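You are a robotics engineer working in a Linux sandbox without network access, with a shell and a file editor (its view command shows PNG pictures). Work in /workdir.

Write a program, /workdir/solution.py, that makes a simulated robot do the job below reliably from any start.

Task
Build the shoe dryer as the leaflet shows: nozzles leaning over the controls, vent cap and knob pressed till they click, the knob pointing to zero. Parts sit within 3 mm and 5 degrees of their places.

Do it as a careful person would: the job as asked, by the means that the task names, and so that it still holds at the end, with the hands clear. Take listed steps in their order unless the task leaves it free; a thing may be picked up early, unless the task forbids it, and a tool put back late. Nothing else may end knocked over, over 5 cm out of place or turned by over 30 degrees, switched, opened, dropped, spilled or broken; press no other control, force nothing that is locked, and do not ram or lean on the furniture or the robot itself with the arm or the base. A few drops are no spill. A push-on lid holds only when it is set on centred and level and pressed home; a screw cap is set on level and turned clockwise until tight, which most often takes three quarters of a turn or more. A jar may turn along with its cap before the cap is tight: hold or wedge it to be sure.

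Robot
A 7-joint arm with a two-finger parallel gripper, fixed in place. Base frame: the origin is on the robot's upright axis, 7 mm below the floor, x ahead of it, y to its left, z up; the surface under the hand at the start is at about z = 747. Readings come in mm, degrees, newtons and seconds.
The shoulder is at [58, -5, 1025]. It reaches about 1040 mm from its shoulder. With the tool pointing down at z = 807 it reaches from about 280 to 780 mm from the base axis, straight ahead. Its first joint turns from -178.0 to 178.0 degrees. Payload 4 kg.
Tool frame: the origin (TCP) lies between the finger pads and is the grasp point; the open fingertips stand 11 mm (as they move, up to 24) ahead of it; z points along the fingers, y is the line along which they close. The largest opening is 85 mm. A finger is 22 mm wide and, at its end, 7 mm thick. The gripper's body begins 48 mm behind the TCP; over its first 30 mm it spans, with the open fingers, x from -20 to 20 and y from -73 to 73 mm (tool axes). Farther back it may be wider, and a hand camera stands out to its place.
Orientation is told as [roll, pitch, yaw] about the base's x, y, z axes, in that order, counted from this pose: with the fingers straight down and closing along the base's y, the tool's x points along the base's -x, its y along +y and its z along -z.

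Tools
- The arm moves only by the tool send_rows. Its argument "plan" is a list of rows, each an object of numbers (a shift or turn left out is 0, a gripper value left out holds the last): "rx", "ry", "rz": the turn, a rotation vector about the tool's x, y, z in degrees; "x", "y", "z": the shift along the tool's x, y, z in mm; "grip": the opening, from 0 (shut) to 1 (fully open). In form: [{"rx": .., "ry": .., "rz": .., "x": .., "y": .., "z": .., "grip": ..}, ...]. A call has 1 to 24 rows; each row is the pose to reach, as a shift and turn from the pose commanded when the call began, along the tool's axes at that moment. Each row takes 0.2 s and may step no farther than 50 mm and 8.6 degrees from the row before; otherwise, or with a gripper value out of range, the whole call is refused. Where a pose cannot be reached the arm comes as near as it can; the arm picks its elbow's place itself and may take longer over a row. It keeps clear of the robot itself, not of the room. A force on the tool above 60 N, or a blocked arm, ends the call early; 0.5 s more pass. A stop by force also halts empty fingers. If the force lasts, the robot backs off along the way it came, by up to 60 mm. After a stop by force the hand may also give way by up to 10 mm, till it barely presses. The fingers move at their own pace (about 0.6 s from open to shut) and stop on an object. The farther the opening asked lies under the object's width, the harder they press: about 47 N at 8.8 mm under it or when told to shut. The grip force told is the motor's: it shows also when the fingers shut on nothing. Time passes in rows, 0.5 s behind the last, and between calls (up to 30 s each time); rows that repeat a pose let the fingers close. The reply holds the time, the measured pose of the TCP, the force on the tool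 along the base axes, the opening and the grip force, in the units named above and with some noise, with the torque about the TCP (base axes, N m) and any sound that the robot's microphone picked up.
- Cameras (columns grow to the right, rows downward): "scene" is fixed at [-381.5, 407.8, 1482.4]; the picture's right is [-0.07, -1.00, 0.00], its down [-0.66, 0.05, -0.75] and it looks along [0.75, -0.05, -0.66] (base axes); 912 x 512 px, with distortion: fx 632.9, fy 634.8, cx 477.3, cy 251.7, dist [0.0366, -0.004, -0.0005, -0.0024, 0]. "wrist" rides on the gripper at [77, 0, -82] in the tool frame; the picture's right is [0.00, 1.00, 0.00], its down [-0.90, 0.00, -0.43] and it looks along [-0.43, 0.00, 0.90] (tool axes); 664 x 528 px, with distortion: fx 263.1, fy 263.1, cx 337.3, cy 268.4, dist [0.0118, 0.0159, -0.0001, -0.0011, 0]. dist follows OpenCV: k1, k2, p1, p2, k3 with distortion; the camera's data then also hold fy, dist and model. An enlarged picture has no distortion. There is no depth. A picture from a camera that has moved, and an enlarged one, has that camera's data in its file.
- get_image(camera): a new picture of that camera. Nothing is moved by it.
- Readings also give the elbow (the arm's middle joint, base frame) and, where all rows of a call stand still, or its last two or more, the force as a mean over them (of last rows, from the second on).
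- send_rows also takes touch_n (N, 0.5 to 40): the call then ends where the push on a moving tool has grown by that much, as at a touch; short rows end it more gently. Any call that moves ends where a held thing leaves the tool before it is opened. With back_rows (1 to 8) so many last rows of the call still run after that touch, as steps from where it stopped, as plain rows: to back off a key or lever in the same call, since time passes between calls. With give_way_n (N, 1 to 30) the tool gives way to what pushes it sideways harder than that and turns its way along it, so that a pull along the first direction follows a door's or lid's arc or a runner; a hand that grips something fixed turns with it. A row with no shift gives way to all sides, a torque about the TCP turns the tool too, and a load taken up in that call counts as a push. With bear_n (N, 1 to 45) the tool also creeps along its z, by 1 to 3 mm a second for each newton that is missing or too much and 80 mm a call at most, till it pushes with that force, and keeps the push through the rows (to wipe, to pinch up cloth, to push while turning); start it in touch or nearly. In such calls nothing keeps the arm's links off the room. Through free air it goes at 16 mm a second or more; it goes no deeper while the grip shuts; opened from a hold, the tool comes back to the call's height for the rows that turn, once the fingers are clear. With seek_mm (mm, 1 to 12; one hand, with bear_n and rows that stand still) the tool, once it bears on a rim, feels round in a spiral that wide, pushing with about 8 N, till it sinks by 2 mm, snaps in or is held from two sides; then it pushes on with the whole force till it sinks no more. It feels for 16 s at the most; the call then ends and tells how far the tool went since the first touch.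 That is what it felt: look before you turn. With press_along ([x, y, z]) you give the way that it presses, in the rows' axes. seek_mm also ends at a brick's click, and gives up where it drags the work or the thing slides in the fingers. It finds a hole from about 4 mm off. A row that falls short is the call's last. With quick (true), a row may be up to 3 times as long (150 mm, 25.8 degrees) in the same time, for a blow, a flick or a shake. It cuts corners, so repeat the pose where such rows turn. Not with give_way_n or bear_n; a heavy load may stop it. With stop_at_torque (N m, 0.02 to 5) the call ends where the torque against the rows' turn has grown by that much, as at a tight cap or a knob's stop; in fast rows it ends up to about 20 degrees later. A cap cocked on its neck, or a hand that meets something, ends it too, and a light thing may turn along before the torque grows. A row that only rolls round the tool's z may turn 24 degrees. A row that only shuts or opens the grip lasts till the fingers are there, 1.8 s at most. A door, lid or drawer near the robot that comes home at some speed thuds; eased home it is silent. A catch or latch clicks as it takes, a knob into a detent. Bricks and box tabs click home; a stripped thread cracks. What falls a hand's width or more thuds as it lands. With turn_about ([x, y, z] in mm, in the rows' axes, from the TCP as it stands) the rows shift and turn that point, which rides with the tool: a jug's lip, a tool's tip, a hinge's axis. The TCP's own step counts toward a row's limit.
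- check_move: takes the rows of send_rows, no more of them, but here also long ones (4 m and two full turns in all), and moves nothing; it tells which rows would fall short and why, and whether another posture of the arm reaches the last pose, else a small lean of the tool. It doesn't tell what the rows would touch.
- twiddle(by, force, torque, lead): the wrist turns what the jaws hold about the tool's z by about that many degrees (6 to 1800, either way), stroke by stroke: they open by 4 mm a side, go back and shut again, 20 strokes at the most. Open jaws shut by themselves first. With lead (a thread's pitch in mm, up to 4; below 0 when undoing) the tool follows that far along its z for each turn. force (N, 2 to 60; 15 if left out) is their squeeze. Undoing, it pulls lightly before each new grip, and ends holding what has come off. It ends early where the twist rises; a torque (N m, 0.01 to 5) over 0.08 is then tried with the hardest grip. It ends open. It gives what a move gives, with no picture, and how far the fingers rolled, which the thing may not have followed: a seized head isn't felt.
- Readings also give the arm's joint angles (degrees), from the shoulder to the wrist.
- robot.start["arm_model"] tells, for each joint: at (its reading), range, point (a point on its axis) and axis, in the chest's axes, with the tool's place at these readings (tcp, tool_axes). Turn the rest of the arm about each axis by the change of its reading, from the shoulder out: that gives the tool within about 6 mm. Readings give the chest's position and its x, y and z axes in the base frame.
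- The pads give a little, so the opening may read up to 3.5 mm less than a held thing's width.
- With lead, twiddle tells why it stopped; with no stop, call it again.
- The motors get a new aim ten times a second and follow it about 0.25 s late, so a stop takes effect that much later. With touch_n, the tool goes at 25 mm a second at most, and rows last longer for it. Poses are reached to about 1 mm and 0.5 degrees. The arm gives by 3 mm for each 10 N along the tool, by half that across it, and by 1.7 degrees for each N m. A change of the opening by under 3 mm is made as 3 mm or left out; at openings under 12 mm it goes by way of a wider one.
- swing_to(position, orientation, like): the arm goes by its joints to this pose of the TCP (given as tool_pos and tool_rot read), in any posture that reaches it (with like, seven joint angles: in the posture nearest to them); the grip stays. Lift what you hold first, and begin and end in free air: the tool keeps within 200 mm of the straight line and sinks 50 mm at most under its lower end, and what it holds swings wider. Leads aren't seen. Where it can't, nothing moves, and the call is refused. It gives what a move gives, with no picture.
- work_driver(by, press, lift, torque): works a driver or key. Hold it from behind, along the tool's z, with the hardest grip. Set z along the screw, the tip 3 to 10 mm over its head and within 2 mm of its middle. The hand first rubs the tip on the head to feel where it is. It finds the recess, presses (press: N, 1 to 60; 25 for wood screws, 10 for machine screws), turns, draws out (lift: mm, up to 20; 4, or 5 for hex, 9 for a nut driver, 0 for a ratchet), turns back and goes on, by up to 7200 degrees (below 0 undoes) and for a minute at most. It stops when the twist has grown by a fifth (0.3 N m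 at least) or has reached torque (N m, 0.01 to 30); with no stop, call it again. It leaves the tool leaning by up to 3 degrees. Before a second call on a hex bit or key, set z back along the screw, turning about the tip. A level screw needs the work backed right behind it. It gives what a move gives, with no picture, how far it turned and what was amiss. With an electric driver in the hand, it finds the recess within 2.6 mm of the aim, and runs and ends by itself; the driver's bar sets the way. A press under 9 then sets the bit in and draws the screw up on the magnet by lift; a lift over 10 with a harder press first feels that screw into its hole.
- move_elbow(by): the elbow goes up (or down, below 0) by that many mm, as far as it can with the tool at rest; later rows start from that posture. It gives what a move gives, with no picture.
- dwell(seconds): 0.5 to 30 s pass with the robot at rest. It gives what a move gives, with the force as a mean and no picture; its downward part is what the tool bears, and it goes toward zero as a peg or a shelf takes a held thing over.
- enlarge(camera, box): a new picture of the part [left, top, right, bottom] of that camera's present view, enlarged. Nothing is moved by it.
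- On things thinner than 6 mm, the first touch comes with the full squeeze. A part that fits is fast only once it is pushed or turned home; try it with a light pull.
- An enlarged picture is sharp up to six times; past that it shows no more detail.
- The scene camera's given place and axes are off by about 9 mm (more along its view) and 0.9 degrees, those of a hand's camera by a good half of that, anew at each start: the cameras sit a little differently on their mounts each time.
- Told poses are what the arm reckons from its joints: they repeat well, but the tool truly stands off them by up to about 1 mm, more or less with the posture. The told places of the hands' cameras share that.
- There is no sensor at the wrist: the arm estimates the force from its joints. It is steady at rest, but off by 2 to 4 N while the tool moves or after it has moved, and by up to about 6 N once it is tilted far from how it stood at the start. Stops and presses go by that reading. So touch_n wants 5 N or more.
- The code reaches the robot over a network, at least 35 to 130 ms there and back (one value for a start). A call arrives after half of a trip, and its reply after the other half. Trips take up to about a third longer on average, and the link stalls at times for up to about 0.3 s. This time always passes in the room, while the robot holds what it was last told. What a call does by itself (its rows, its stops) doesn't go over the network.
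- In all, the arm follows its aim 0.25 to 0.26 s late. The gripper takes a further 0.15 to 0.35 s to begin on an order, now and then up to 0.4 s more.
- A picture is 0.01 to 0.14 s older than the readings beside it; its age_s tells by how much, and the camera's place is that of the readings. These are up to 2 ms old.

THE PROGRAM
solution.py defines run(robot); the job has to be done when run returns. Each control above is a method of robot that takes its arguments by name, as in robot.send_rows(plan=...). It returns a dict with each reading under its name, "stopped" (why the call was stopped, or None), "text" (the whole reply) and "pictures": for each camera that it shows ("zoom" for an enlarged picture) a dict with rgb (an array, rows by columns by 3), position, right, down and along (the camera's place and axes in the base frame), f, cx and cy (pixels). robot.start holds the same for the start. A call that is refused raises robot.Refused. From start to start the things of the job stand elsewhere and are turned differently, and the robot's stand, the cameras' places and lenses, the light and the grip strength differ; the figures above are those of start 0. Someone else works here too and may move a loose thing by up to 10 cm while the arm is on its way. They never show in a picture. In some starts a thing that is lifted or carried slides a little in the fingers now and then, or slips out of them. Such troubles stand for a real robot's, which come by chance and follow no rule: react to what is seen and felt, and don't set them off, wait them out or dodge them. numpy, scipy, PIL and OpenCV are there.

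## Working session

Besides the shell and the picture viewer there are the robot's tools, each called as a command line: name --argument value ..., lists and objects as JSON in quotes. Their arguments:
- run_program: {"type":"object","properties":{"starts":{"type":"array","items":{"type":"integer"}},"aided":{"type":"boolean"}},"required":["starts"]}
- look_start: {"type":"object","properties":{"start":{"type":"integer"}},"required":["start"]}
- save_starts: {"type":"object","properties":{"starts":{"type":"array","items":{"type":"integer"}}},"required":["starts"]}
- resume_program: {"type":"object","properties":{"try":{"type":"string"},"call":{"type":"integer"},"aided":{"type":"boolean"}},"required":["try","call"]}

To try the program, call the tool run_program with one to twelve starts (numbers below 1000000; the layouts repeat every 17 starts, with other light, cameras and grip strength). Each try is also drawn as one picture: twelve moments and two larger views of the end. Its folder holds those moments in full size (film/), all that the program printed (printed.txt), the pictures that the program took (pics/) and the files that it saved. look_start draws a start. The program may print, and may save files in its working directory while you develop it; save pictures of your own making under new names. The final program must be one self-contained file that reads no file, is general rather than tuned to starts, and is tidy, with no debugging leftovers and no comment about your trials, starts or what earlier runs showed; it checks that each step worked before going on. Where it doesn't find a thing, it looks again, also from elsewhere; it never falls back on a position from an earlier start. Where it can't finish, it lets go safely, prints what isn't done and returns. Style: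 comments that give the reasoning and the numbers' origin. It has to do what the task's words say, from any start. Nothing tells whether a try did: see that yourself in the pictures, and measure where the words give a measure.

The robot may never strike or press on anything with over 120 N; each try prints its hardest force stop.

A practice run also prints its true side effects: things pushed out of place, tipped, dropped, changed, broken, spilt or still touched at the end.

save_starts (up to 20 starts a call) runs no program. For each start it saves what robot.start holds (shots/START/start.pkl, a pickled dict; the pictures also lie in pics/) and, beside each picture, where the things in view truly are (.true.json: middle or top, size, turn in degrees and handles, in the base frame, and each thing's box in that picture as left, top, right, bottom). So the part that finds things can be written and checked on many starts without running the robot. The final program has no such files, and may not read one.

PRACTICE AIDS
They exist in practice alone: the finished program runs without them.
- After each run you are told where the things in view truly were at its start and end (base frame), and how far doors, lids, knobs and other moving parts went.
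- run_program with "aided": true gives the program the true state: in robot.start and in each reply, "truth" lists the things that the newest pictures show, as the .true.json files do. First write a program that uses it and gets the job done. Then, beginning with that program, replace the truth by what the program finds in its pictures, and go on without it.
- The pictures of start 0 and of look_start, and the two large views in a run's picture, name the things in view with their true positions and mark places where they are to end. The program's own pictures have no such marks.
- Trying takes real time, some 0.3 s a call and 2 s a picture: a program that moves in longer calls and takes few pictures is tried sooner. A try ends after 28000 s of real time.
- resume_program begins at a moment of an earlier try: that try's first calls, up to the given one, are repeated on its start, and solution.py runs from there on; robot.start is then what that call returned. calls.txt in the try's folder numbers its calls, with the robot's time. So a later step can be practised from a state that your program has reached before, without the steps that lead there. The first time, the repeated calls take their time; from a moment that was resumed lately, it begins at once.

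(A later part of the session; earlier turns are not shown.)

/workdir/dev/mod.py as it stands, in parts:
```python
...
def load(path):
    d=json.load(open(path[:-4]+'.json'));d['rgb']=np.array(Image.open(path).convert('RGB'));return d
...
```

View /workdir/runs/009_start16/film.png

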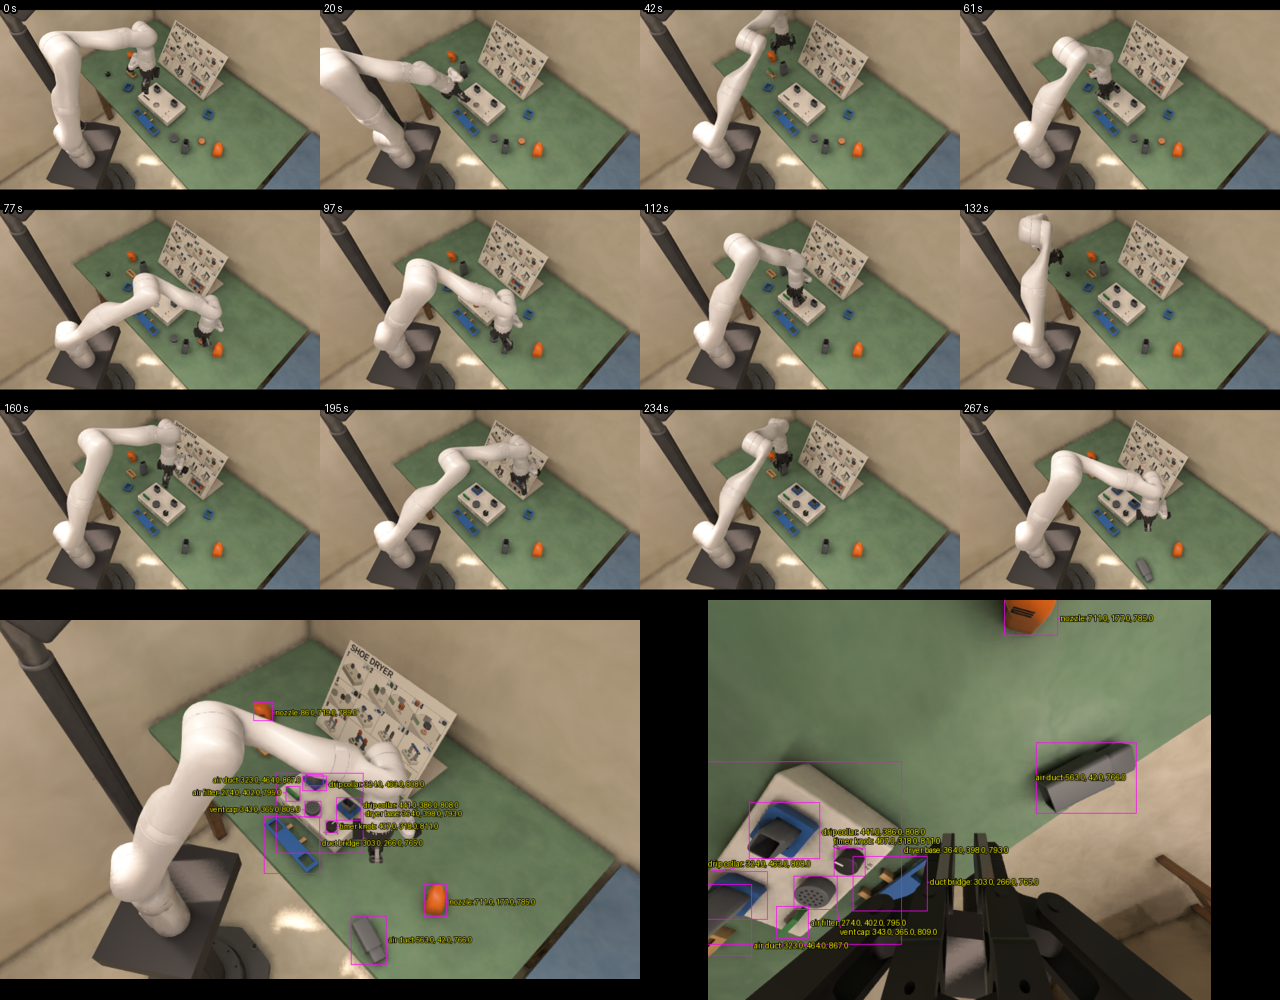

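```bash
cd /workdir && cat dev/calls.py; python - <<'E'
import pickle
d=pickle.load(open('runs/009_start16/calls.pkl','rb'))
for i in (71,72,73,74,75,96,97,98,99,171):
    n,k,r=d['calls'][i]
    print(i+1,n,{a:b for a,b in k.items() if a!='plan'},len(k.get('plan',[])),{a:b for a,b in r.items() if a not in('text','truth','pictures','chest position','chest axes','elbow','joint angles',"joints allow a turn about the tool's z of")})
print(d['calls'][171][2]['text'])
E
grep -v "spot" runs/009_start8/log.txt | grep -E "down|seek|press|check|gripped|in hand|CRASH|plan" | cut -c1-210
```

```text
import pickle,sys,glob,numpy as np
d=pickle.load(open(glob.glob(f'/workdir/runs/{sys.argv[1]}*/calls.pkl')[0],'rb'))
a,b=int(sys.argv[2]),int(sys.argv[3])
for i,(n,k,r) in list(enumerate(d['calls'],1))[a-1:b]:
    if isinstance(r,str): print(i,n,'REFUSED',r);continue
    if 'tool_pos' not in r: print(i,n);continue
    p=k.get('plan');o={x:np.round(y,1).tolist() for x,y in k.items() if x!='plan'}
    print(i,n,len(p) if p else '',np.round(list(p[-1].values()),1).tolist() if p else '',o,'->',r['time'],r['tool_pos'],r['tool_rot'],'F',r['ft_force'],'w',r['width'],np.round(r['joint angles']).astype(int).tolist(),'|',r['text'].split('time:')[0].replace('\n',' ')[:260],r.get('sound',''))
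72 send_rows {'bear_n': 12, 'press_along': [1.2246467991473532e-16, 1.1658446020513342e-32, 1.0]} 5 {'stopped': None, 'time': 116.5, 'tool_pos': [345.9, 369.9, 828.0], 'tool_rot': [0.1, 0.1, -123.3], 'ft_force': [0.1, -2.5, 12.2], 'mean force': [-0.25, -2.48, 11.28], 'torque': [-0.19, 0.26, 0.21], 'width': 44.0, 'gripper_force': 49.3}
73 send_rows {'bear_n': 22, 'press_along': [-0.0017453283658981859, -0.0017453257076118667, 0.9999969538288952]} 5 {'stopped': None, 'time': 118.0, 'tool_pos': [345.4, 369.5, 827.1], 'tool_rot': [0.1, 0.0, -123.3], 'ft_force': [-2.8, -5.5, 22.1], 'mean force': [-2.33, -4.89, 19.97], 'torque': [-0.12, 0.42, 0.17], 'width': 44.0, 'gripper_force': 50.1, 'heard': 'snap'}
74 send_rows {'bear_n': 33, 'press_along': [1.222773304939445e-16, -0.0017453283658983086, 0.9999984769132877]} 5 {'stopped': 'stopped in row 5: the force on the tool passed its limit at 60 N (the readings are from after the stop); the commanded pose is now the measured one', 'time': 119.7, 'tool_pos': [346.0, 370.7, 823.2], 'tool_rot': [0.1, 0.4, -123.1], 'ft_force': [0.1, -1.1, -0.6], 'mean force': [-3.8, -5.58, 27.2], 'torque': [0.05, 0.05, 0.15], 'width': 44.0, 'gripper_force': 49.9, 'stops so far': '1, the hardest at 60 N', 'stopped in row 5': 'the force on the tool passed its limit at 60 N (the readings are from after the stop); the commanded pose is now the measured one'}
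75 send_rows {'bear_n': 45, 'press_along': [-0.006981260297961429, -0.0017452858334771777, 0.999974107655799]} 5 {'stopped': 'stopped in row 5: the force on the tool passed its limit at 60 N (the readings are from after the stop); the commanded pose is now the measured one', 'time': 121.1, 'tool_pos': [346.1, 370.9, 823.2], 'tool_rot': [0.1, 0.3, -123.1], 'ft_force': [0.2, -0.8, -0.8], 'mean force': [-2.73, -5.34, 16.25], 'torque': [0.06, 0.1, 0.09], 'width': 44.0, 'gripper_force': 49.0, 'stops so far': '2, the hardest at 60 N', 'stopped in row 5': 'the force on the tool passed its limit at 60 N (the readings are from after the stop); the commanded pose is now the measured one'}
76 send_rows {} 1 {'stopped': None, 'time': 122.2, 'tool_pos': [346.7, 370.8, 822.3], 'tool_rot': [0.1, 0.3, -123.1], 'ft_force': [0.6, -0.3, -1.4], 'mean force': [-0.05, -0.52, -1.88], 'torque': [0.09, 0.08, 0.07], 'width': 55.6, 'gripper_force': 0.1, 'stops so far': '2, the hardest at 60 N'}
97 send_rows {'bear_n': 22, 'press_along': [-0.006981260297961431, 0.006981090169572636, 0.999951262004652]} 5 {'stopped': None, 'time': 153.3, 'tool_pos': [406.9, 318.2, 828.7], 'tool_rot': [-0.5, 0.6, 177.1], 'ft_force': [-6.6, -4.9, 20.9], 'mean force': [-6.51, -4.85, 20.54], 'torque': [0.13, -0.13, 0.06], 'width': 29.6, 'gripper_force': 49.7, 'stops so far': '2, the hardest at 60 N'}
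98 send_rows {'bear_n': 33, 'press_along': [-0.01047178411624567, 0.00872605701689568, 0.999907094517466]} 5 {'stopped': None, 'time': 154.9, 'tool_pos': [407.3, 317.6, 824.9], 'tool_rot': [-0.4, 0.5, 176.9], 'ft_force': [-6.4, -5.3, 22.8], 'mean force': [-8.75, -6.57, 28.25], 'torque': [0.16, -0.31, 0.08], 'width': 29.2, 'gripper_force': 50.0, 'heard': 'snap', 'stops so far': '2, the hardest at 60 N'}
99 send_rows {'bear_n': 45, 'press_along': [-0.008726535498373815, 0.006980994472961183, 0.9999375546974741]} 5 {'stopped': 'stopped in row 2: the force on the tool passed its limit at 60 N (the readings are from after the stop); the commanded pose is now the measured one', 'time': 155.7, 'tool_pos': [407.5, 317.5, 824.9], 'tool_rot': [-0.4, 0.4, 177.0], 'ft_force': [-4.2, -1.8, -1.5], 'mean force': [-8.1, -7.09, 35.85], 'torque': [0.04, -0.31, -0.02], 'width': 29.2, 'gripper_force': 50.1, 'stops so far': '3, the hardest at 60 N', 'stopped in row 2': 'the force on the tool passed its limit at 60 N (the readings are from after the stop); the commanded pose is now the measured one'}
100 send_rows {} 1 {'stopped': None, 'time': 156.7, 'tool_pos': [407.9, 318.2, 823.9], 'tool_rot': [-0.4, 0.5, 176.9], 'ft_force': [-0.6, -0.8, -1.8], 'mean force': [-2.03, -1.26, -1.86], 'torque': [0.18, -0.09, -0.01], 'width': 40.8, 'gripper_force': 0.0, 'stops so far': '3, the hardest at 60 N'}
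172 send_rows {} 15 {'stopped': 'stopped in row 6: the held thing left the tool; the commanded pose is now the measured one', 'time': 267.2, 'tool_pos': [536.9, 195.1, 936.6], 'tool_rot': [0.1, 0.2, -168.4], 'ft_force': [1.4, 0.0, -1.4], 'torque': [-0.04, 0.11, 0.18], 'width': 13.2, 'gripper_force': 2.8, 'heard': 'thud', 'stops so far': '3, the hardest at 60 N', 'stopped in row 6': 'the held thing left the tool; the commanded pose is now the measured one'}
time: 267.2
tool_pos: [536.9, 195.1, 936.6]
tool_rot: [0.1, 0.2, -168.4]
ft_force: [1.4, 0.0, -1.4]
torque: [-0.04, 0.11, 0.18]
width: 13.2
gripper_force: 2.8
joint angles: [24.3, 32.8, 3.5, 82.0, -2.0, 65.0, -9.0]
elbow: [269.9, 89.0, 1378.1]
joints allow a turn about the tool's z of: [210.0, -230.0]
chest position: [-0.1, 0.2, 1024.8]
chest axes: [[1.0, 0.0, 0.0], [0.0, 1.0, 0.0], [0.0, 0.0, 1.0]]
heard: thud
stops so far: 3, the hardest at 60 N
stopped in row 6: the held thing left the tool; the commanded pose is now the measured one
[24 40s j3=-62 j7=-21] plan air filter@[126.1, 635.5, 777.9] yaw148.4 tilt0.0 ERR[2.1, -0.5, 0.9] 0.4 t0 8 True [639.0, 84.0, 809.0, 64.0, -0.0, -0.0] [541.0, 61.0, 828.0, 82.0, -0.0, -0.0] [-0.0, 0.0, 30.0]
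[28 47s j3=-66 j7=35] gripped 7.90 8 40.50
[32 53s j3=-72 j7=41]#7 in hand air filter@[321.5, 474.2, 838.4] yaw142.6 tilt0.7 ERR[1.5, -0.8, -0.6] 0.6 t1 0.99 [-0.53, 0.78, 0.7] [0.21, -0.26, -0.15]
[33 56s j3=-71 j7=40] down 17.91 28.00 [0.3, -1.6, -2.4] time: 55.8 | tool_pos: [321.0, 474.4, 846.4] | tool_rot: [0.0, 0.2, -37.6] | ft_force: [0.3, -1.6, -2.4] | torque: [0.28, 0.25, 0.13] | width: 7.9 | grip
[39 63s j3=-66 j7=37]#8 check air filter@[321.2, 474.7, 817.1] yaw142.6 tilt0.3 ERR[1.2, -0.3, 1.1] 0.6 t0 0.82 [-0.94, -0.64, 18.93] [-0.19, -0.35, -0.17]
[43 68s j3=-58 j7=15] plan cedar puck@[619.6, 424.2, 760.2] yaw16.1 tilt0.0 ERR[0.6, -1.8, 0.2] -14.9 t0 34 True [702.0, 37.0, 787.0, 9.0, 0.0, 0.0] [541.0, 53.0, 828.0, -0.0, -0.0, -0.0] [0.0, 0.0, 14.75]
[47 74s j3=-52 j7=-5] gripped 33.60 34 40.00
[51 80s j3=-58 j7=-35]#12 in hand cedar puck@[385.7, 432.1, 826.8] yaw22.9 tilt0.2 ERR[0.7, -0.9, -0.2] 14.9 t0 0.96 [0.11, 0.53, -0.44] [-0.08, -0.4, -0.03]
[52 84s j3=-56 j7=-36] down 0.51 12.00 [-0.1, -0.7, 1.2] time: 83.7 | tool_pos: [385.9, 430.6, 827.3] | tool_rot: [0.0, 0.2, -127.2] | ft_force: [-0.1, -0.7, 1.2] | torque: [0.24, 0.17, 0.14] | width: 33.6 | gr
[58 89s j3=-64 j7=-19]#13 check cedar puck@[385.3, 430.3, 799.2] yaw23.8 tilt0.4 ERR[-0.7, -0.7, -0.8] -14.2 t0 0.70 [-1.39, -1.15, -0.71] [0.27, 0.4, 0.96]
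[62 94s j3=-54 j7=-2] plan vent cap@[677.3, 156.8, 757.6] yaw-0.6 tilt5.3 ERR[0.3, -1.2, -0.4] -12.6 t0 44 True [637.0, 14.0, 775.0, -75.0, 0.0, 5.0] [541.0, 53.0, 827.0, 30.0, -0.0, -0.0] [-0.0, 0.0, 3.75]
[66 103s j3=-40 j7=-91] gripped 43.90 44 40.60
[71 112s j3=-65 j7=-9]#17 in hand vent cap@[386.3, 431.0, 831.3] yaw142.9 tilt0.9 ERR[0.3, -1.0, -1.7] -13.1 t5 0.95 [-0.83, 0.94, 1.3] [-0.05, 0.84, 0.07]
[72 115s j3=-64 j7=-9] down 1.24 10.00 [0.9, -2.5, 3.1] time: 114.9 | tool_pos: [385.4, 431.9, 829.8] | tool_rot: [-0.1, -0.4, -97.3] | ft_force: [0.9, -2.5, 3.1] | torque: [0.39, 0.25, 0.21] | width: 43.9 | gr
[73 116s j3=-63 j7=-9] press 12 -0.46 [-0.3, -4.2, 11.6] ['stopped', 'text', 'time', 'tool_pos', 'tool_rot', 'ft_force', 'mean force', 'torque', 'width', 'gripper_force', 'joint angles', 'elbow', "joints allow 
[74 118s j3=-63 j7=-9] press 22 -1.56 [-1.9, -7.7, 21.8] ['stopped', 'text', 'time', 'tool_pos', 'tool_rot', 'ft_force', 'mean force', 'torque', 'width', 'gripper_force', 'joint angles', 'elbow', "joints allow 
[75 120s j3=-63 j7=-10] press 33 -4.66 [-1.2, -8.3, 29.8] ['stopped', 'text', 'time', 'tool_pos', 'tool_rot', 'ft_force', 'mean force', 'torque', 'width', 'gripper_force', 'joint angles', 'elbow', "joints allow
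[76 121s j3=-63 j7=-9] press 45 -5.16 [-0.6, -0.7, 2.7] ['stopped', 'text', 'time', 'tool_pos', 'tool_rot', 'ft_force', 'mean force', 'torque', 'width', 'gripper_force', 'joint angles', 'elbow', "joints allow a
[82 128s j3=-68 j7=12]#18 check vent cap@[386.8, 431.3, 808.0] yaw140.7 tilt2.7 ERR[1.8, -0.7, -2.0] 14.7 t0 0.89 [-0.09, -0.45, -2.84] [-0.09, -2.76, -1.94]
[86 134s j3=-69 j7=1] plan timer knob@[45.0, 649.2, 756.9] yaw-38.9 tilt0.0 ERR[1.0, 0.2, -1.1] -1.9 t0 30 True [649.0, 91.0, 776.0, -10.0, 0.0, -0.0] [542.0, 44.0, 831.0, 38.0, 0.0, -0.0] [0.0, -0.0, 4.5]
[90 141s j3=-56 j7=-35] gripped 29.50 30 40.60
[95 149s j3=-65 j7=1]#22 in hand timer knob@[448.0, 380.0, 838.7] yaw-37.0 tilt0.5 ERR[0.0, -1.0, -1.3] -1.0 t0 1.00 [0.37, 0.68, -0.63] [0.0, -0.45, -0.27]
[96 153s j3=-63 j7=-1] down 0.80 12.00 [0.3, -1.7, 2.5] time: 152.6 | tool_pos: [446.3, 379.0, 829.8] | tool_rot: [0.2, 0.6, -97.5] | ft_force: [0.3, -1.7, 2.5] | torque: [0.12, 0.22, 0.19] | width: 29.5 | grip
[97 154s j3=-63 j7=-1] press 12 0.60 [-1.1, -5.5, 12.7] ['stopped', 'text', 'time', 'tool_pos', 'tool_rot', 'ft_force', 'mean force', 'torque', 'width', 'gripper_force', 'joint angles', 'elbow', "joints allow a
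[98 156s j3=-62 j7=-1] press 22 -0.80 [-3.4, -8.1, 21.5] ['stopped', 'text', 'time', 'tool_pos', 'tool_rot', 'ft_force', 'mean force', 'torque', 'width', 'gripper_force', 'joint angles', 'elbow', "joints allow 
[99 157s j3=-62 j7=-1] press 33 -1.80 [-5.2, -10.2, 32.5] ['stopped', 'text', 'time', 'tool_pos', 'tool_rot', 'ft_force', 'mean force', 'torque', 'width', 'gripper_force', 'joint angles', 'elbow', "joints allow
[100 159s j3=-62 j7=-1] press 45 -4.20 [-7.1, -13.7, 44.6] ['stopped', 'text', 'time', 'tool_pos', 'tool_rot', 'ft_force', 'mean force', 'torque', 'width', 'gripper_force', 'joint angles', 'elbow', "joints allo
[102 162s j3=-61 j7=-1] CRASH Traceback (most recent call last): |   File "solution.py", line 1368, in run |     try: _run(_Rec(robot)) |          ~~~~^^^^^^^^^^^^^ |   File "solution.py", line 1318, in run |  
```

View /workdir/runs/009_start8/film.png

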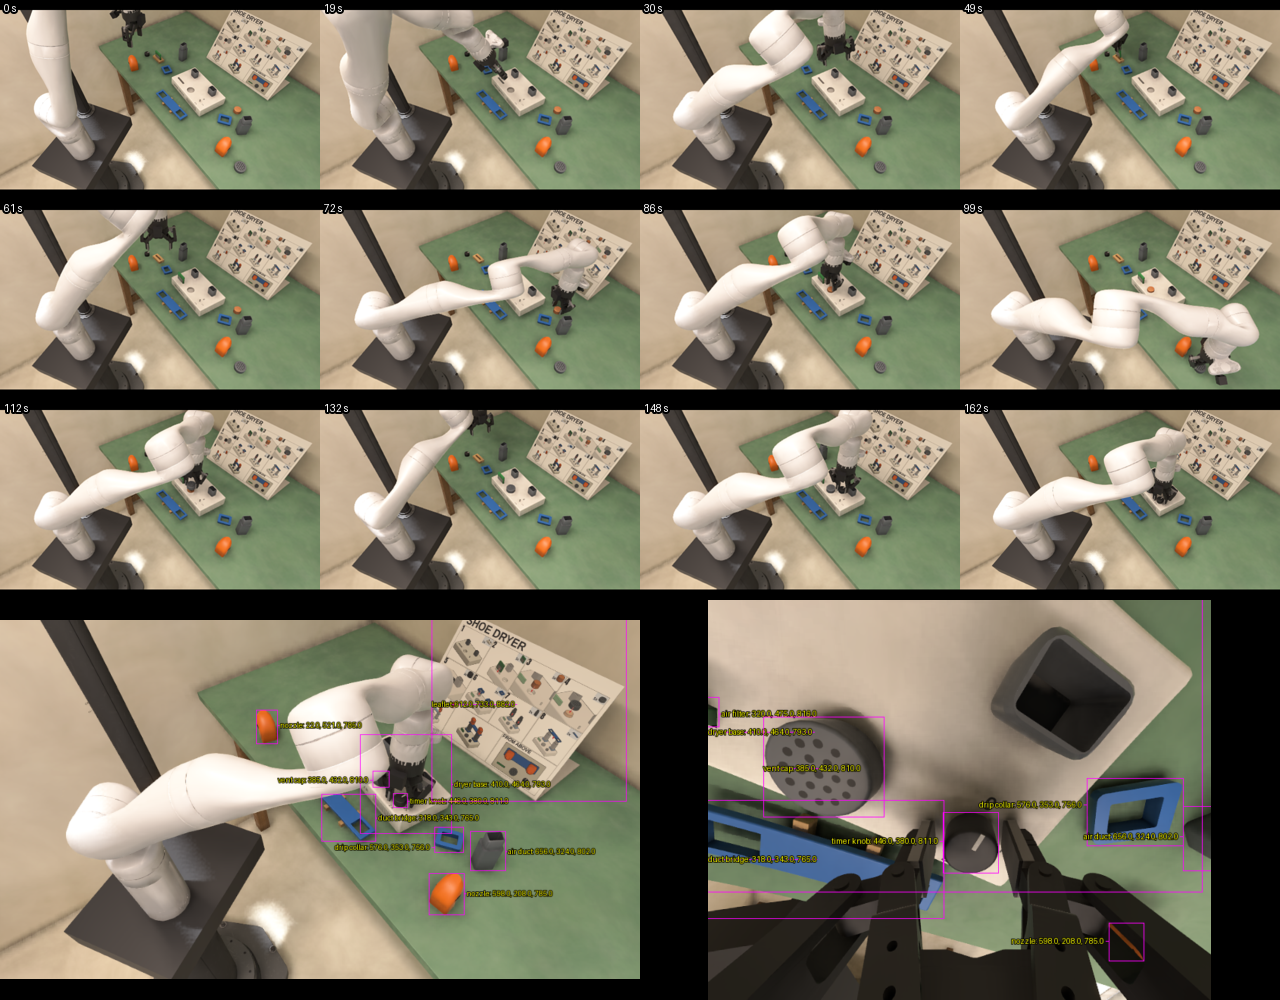

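```bash
cd /workdir && sed -i "s/r.get('sound','')/r.get('heard',''),(r['stopped'] or '')[:110]/" dev/calls.py && python dev/calls.py 009_start8 29 36; python dev/calls.py 009_start8 72 76 | cut -c1-260;  python dev/calls.py 009_start8 96 102 | cut -c1-260; python - <<'E'
import cv2,numpy as np
a=cv2.imread('/workdir/runs/009_start8/o008.jpg');b=cv2.imread('/workdir/runs/009_start8/o007.jpg')
cv2.imwrite('/workdir/pics/m.png',np.hstack([a,b]))
print(a.shape)
E
```

```text
29 send_rows 5 [0.0, 0.0, -25.0, -0.0, 0.0, -0.0] {} -> 49.0 [125.6, 636.5, 833.0] [0.0, 0.0, -31.8] F [1.7, -1.3, -0.9] w 7.9 [63, 70, -66, 55, 60, 83, 36] |   
30 send_rows 16 [-251.7, -35.1, -36.7, 0.0, -0.1, 5.7] {} -> 52.8 [321.2, 474.3, 869.9] [-0.2, -0.3, -37.7] F [1.5, -1.1, -0.2] w 7.9 [30, 62, -72, 79, 58, 80, 41] |   
31 enlarge
32 get_image
33 send_rows 19 [0.6, 0.0, 49.5, -0.2, 0.3, 0.1] {'touch_n': 7.0} -> 55.8 [321.0, 474.4, 846.4] [0.0, 0.2, -37.6] F [0.3, -1.6, -2.4] w 7.9 [29, 63, -71, 81, 60, 77, 40] |   stopped in row 10: the force on the tool changed by as much as was asked; the commanded pose now lies on the r
34 send_rows 1 [0.2] {} -> 57.0 [321.1, 475.0, 848.8] [0.2, 0.2, -37.6] F [0.0, -2.0, 0.7] w 19.6 [29, 63, -71, 81, 60, 77, 40] |   
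35 send_rows 3 [0.1, 0.0, -24.6, 0.0, -0.0, -0.0] {} -> 58.2 [320.9, 474.6, 872.9] [0.2, 0.2, -37.6] F [0.7, -1.7, -0.4] w 19.6 [29, 61, -72, 80, 58, 79, 42] |   
36 send_rows 6 [45.2, -90.7, -138.6, 0.1, -0.2, 30.0, 1.0] {} -> 60.9 [229.4, 429.3, 1010.8] [0.2, 0.2, -67.4] F [1.0, -0.6, -0.6] w 85.2 [29, 42, -75, 84, 40, 85, 9] |   
72 send_rows 12 [0.3, -0.8, 30.8, 0.1, -0.9, 0.0] {'touch_n': 7.0} -> 114.9 [385.4, 431.9, 829.8] [-0.1, -0.4, -97.3] F [0.9, -2.5, 3.1] w 43.9 [23, 61, -64, 82, 56, 72, -9] |   stopped in row 11: the force on the tool changed by as much as was asked; the comm
73 send_rows 5 [0.0, 0.0, 0.0, 0.0, 0.0, -0.0] {'bear_n': 12, 'press_along': [0.0, 0.0, 1.0]} -> 116.5 [385.7, 432.6, 828.1] [0.0, -0.4, -97.3] F [-0.3, -4.2, 11.6] w 43.9 [23, 61, -63, 82, 56, 72, -9] |   
74 send_rows 5 [-0.0, 0.0, 0.0, -0.0, 0.0, -0.0] {'bear_n': 22, 'press_along': [0.0, 0.0, 1.0]} -> 118.1 [385.9, 432.1, 827.0] [-0.1, -0.3, -97.3] F [-1.9, -7.7, 21.8] w 43.9 [23, 61, -63, 82, 56, 72, -9] |  snap 
75 send_rows 5 [0.0, -0.0, 0.0, 0.0, 0.0, 0.0] {'bear_n': 33, 'press_along': [0.0, 0.0, 1.0]} -> 119.7 [386.0, 432.8, 823.9] [0.4, -0.2, -97.2] F [-1.2, -8.3, 29.8] w 43.9 [23, 61, -63, 82, 56, 71, -10] |   
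76 send_rows 5 [0.0, 0.0, 0.0, -0.0, -0.0, -0.0] {'bear_n': 45, 'press_along': [0.0, -0.0, 1.0]} -> 120.8 [386.1, 433.0, 823.4] [0.0, -0.2, -97.0] F [-0.6, -0.7, 2.7] w 43.9 [23, 61, -63, 82, 56, 71, -9] |   stopped in row 3: the force on the tool passed its l
96 send_rows 14 [-0.9, -1.5, 35.8, -0.0, 0.5, 0.3] {'touch_n': 7.0} -> 152.6 [446.3, 379.0, 829.8] [0.2, 0.6, -97.5] F [0.3, -1.7, 2.5] w 29.5 [14, 60, -63, 83, 55, 70, -1] |   stopped in row 13: the force on the tool changed by as much as was asked; the comma
97 send_rows 5 [0.0, 0.0, 0.0, 0.0, 0.0, 0.0] {'bear_n': 12, 'press_along': [-0.0, -0.0, 1.0]} -> 154.2 [446.4, 379.2, 829.6] [0.3, 0.5, -97.5] F [-1.1, -5.5, 12.7] w 29.5 [14, 60, -63, 83, 55, 70, -1] |   
98 send_rows 5 [0.0, 0.0, 0.0, -0.0, -0.0, 0.0] {'bear_n': 22, 'press_along': [-0.0, -0.0, 1.0]} -> 155.8 [446.6, 378.7, 828.2] [0.2, 0.5, -97.8] F [-3.4, -8.1, 21.5] w 29.5 [14, 60, -62, 83, 55, 70, -1] |  snap 
99 send_rows 5 [0.0, 0.0, 0.0, -0.0, -0.0, 0.0] {'bear_n': 33, 'press_along': [-0.0, -0.0, 1.0]} -> 157.4 [446.5, 379.3, 827.2] [0.4, 0.6, -98.1] F [-5.2, -10.2, 32.5] w 29.2 [14, 60, -62, 83, 55, 70, -1] |   
100 send_rows 5 [0.0, 0.0, 0.0, -0.0, -0.0, -0.0] {'bear_n': 45, 'press_along': [-0.0, -0.0, 1.0]} -> 159.0 [446.9, 380.2, 824.8] [0.1, 0.5, -98.1] F [-7.1, -13.7, 44.6] w 29.2 [14, 61, -62, 82, 55, 70, -1] |   
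101 send_rows 1 [0.5] {} -> 161.1 [446.8, 380.2, 824.7] [0.0, 0.4, -98.0] F [-0.4, -1.9, 0.8] w 40.8 [15, 60, -62, 82, 55, 70, -1] |   
102 send_rows 3 [0.2, 0.0, -24.0, 0.0, -0.0, -0.0] {} -> 162.2 [445.9, 379.9, 823.5] [0.0, 0.3, -98.0] F [0.6, -0.6, 1.6] w 41.2 [15, 60, -61, 83, 54, 69, -1] |   
(524, 1328, 3)
```

View /workdir/pics/m.png

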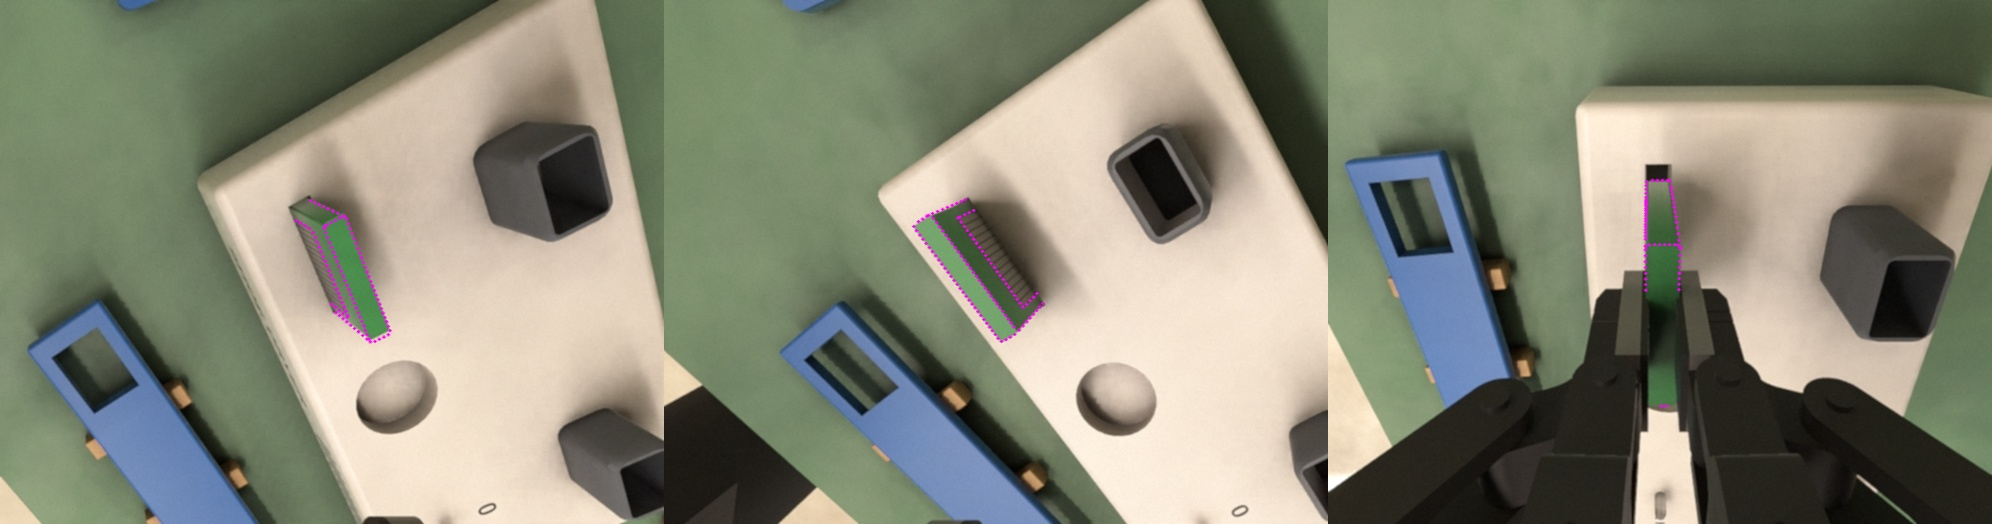

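```bash
cd /workdir && python - <<'E'
import pickle
d=pickle.load(open('runs/009_start8/calls.pkl','rb'))
for i in (99,100,101):
    n,k,r=d['calls'][i]
    print(k);print(r['text'].replace('\n',' | '));print()
E
tail -5 runs/009_start8/calls.txt
```

```text
{'plan': [{'x': 0.0, 'y': 0.0, 'z': 0.0, 'rx': -6.332937845404172e-18, 'ry': -6.503049156131014e-17, 'rz': -4.3285887538688436e-16}, {'x': 0.0, 'y': 0.0, 'z': 0.0, 'rx': -6.332937845404172e-18, 'ry': -6.503049156131014e-17, 'rz': -4.3285887538688436e-16}, {'x': 0.0, 'y': 0.0, 'z': 0.0, 'rx': -6.332937845404172e-18, 'ry': -6.503049156131014e-17, 'rz': -4.3285887538688436e-16}, {'x': 0.0, 'y': 0.0, 'z': 0.0, 'rx': -6.332937845404172e-18, 'ry': -6.503049156131014e-17, 'rz': -4.3285887538688436e-16}, {'x': 0.0, 'y': 0.0, 'z': 0.0, 'rx': -6.332937845404172e-18, 'ry': -6.503049156131014e-17, 'rz': -4.3285887538688436e-16}], 'bear_n': 45, 'press_along': [-0.01047178411624567, -0.006980877511029891, 0.9999208014070905]}
time: 159.0 | tool_pos: [446.9, 380.2, 824.8] | tool_rot: [0.1, 0.5, -98.1] | ft_force: [-7.1, -13.7, 44.6] | mean force: [-6.88, -12.6, 41.15] | torque: [0.07, 0.61, 0.13] | width: 29.2 | gripper_force: 40.6 | joint angles: [14.5, 60.7, -62.0, 82.4, 55.0, 69.6, -1.1] | elbow: [414.9, 81.9, 1236.0] | joints allow a turn about the tool's z of: [250.0, -180.0] | chest position: [-0.8, -0.7, 1024.7] | chest axes: [[1.0, 0.0, 0.0008], [0.0, 1.0, 0.0008], [-0.0008, -0.0008, 1.0]] | stops so far: 1, the hardest at 60 N

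{'plan': [{'grip': 0.4847058823529412}]}
time: 161.1 | tool_pos: [446.8, 380.2, 824.7] | tool_rot: [0.0, 0.4, -98.0] | ft_force: [-0.4, -1.9, 0.8] | mean force: [-0.45, -2.18, 0.94] | torque: [0.34, 0.17, 0.21] | width: 40.8 | gripper_force: 0.1 | joint angles: [14.6, 60.4, -61.7, 82.5, 54.6, 69.5, -0.9] | elbow: [414.1, 82.9, 1238.0] | joints allow a turn about the tool's z of: [250.0, -180.0] | chest position: [0.1, 0.0, 1024.9] | chest axes: [[1.0, 0.0, 0.0], [0.0, 1.0, 0.0], [0.0, 0.0, 1.0]] | stops so far: 1, the hardest at 60 N

{'plan': [{'x': 0.06270168544006083, 'y': 0.006970063743949595, 'z': -7.983646408705795, 'rx': 8.646362642690125e-18, 'ry': -2.7489743175445984e-19, 'rz': -6.848279826597853e-17}, {'x': 0.12540337088012166, 'y': 0.01394012748789919, 'z': -15.967292817411703, 'rx': 8.646362642690125e-18, 'ry': -2.7489743175445984e-19, 'rz': -6.848279826597853e-17}, {'x': 0.18810505632023933, 'y': 0.020910191231848785, 'z': -23.950939226117498, 'rx': 8.646362642690125e-18, 'ry': -2.7489743175445984e-19, 'rz': -6.848279826597853e-17}]}
time: 162.2 | tool_pos: [445.9, 379.9, 823.5] | tool_rot: [0.0, 0.3, -98.0] | ft_force: [0.6, -0.6, 1.6] | torque: [0.24, 0.36, 0.14] | width: 41.2 | gripper_force: 0.3 | joint angles: [14.7, 60.2, -61.2, 82.6, 54.4, 69.1, -0.8] | elbow: [412.8, 84.1, 1238.0] | joints allow a turn about the tool's z of: [250.0, -180.0] | chest position: [0.1, 0.0, 1024.9] | chest axes: [[1.0, 0.0, 0.0], [0.0, 1.0, 0.0], [0.0, 0.0, 1.0]] | stops so far: 1, the hardest at 60 N

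97 155.8 s send_rows
98 157.4 s send_rows
99 159.0 s send_rows
100 161.1 s send_rows
101 162.2 s send_rows
```

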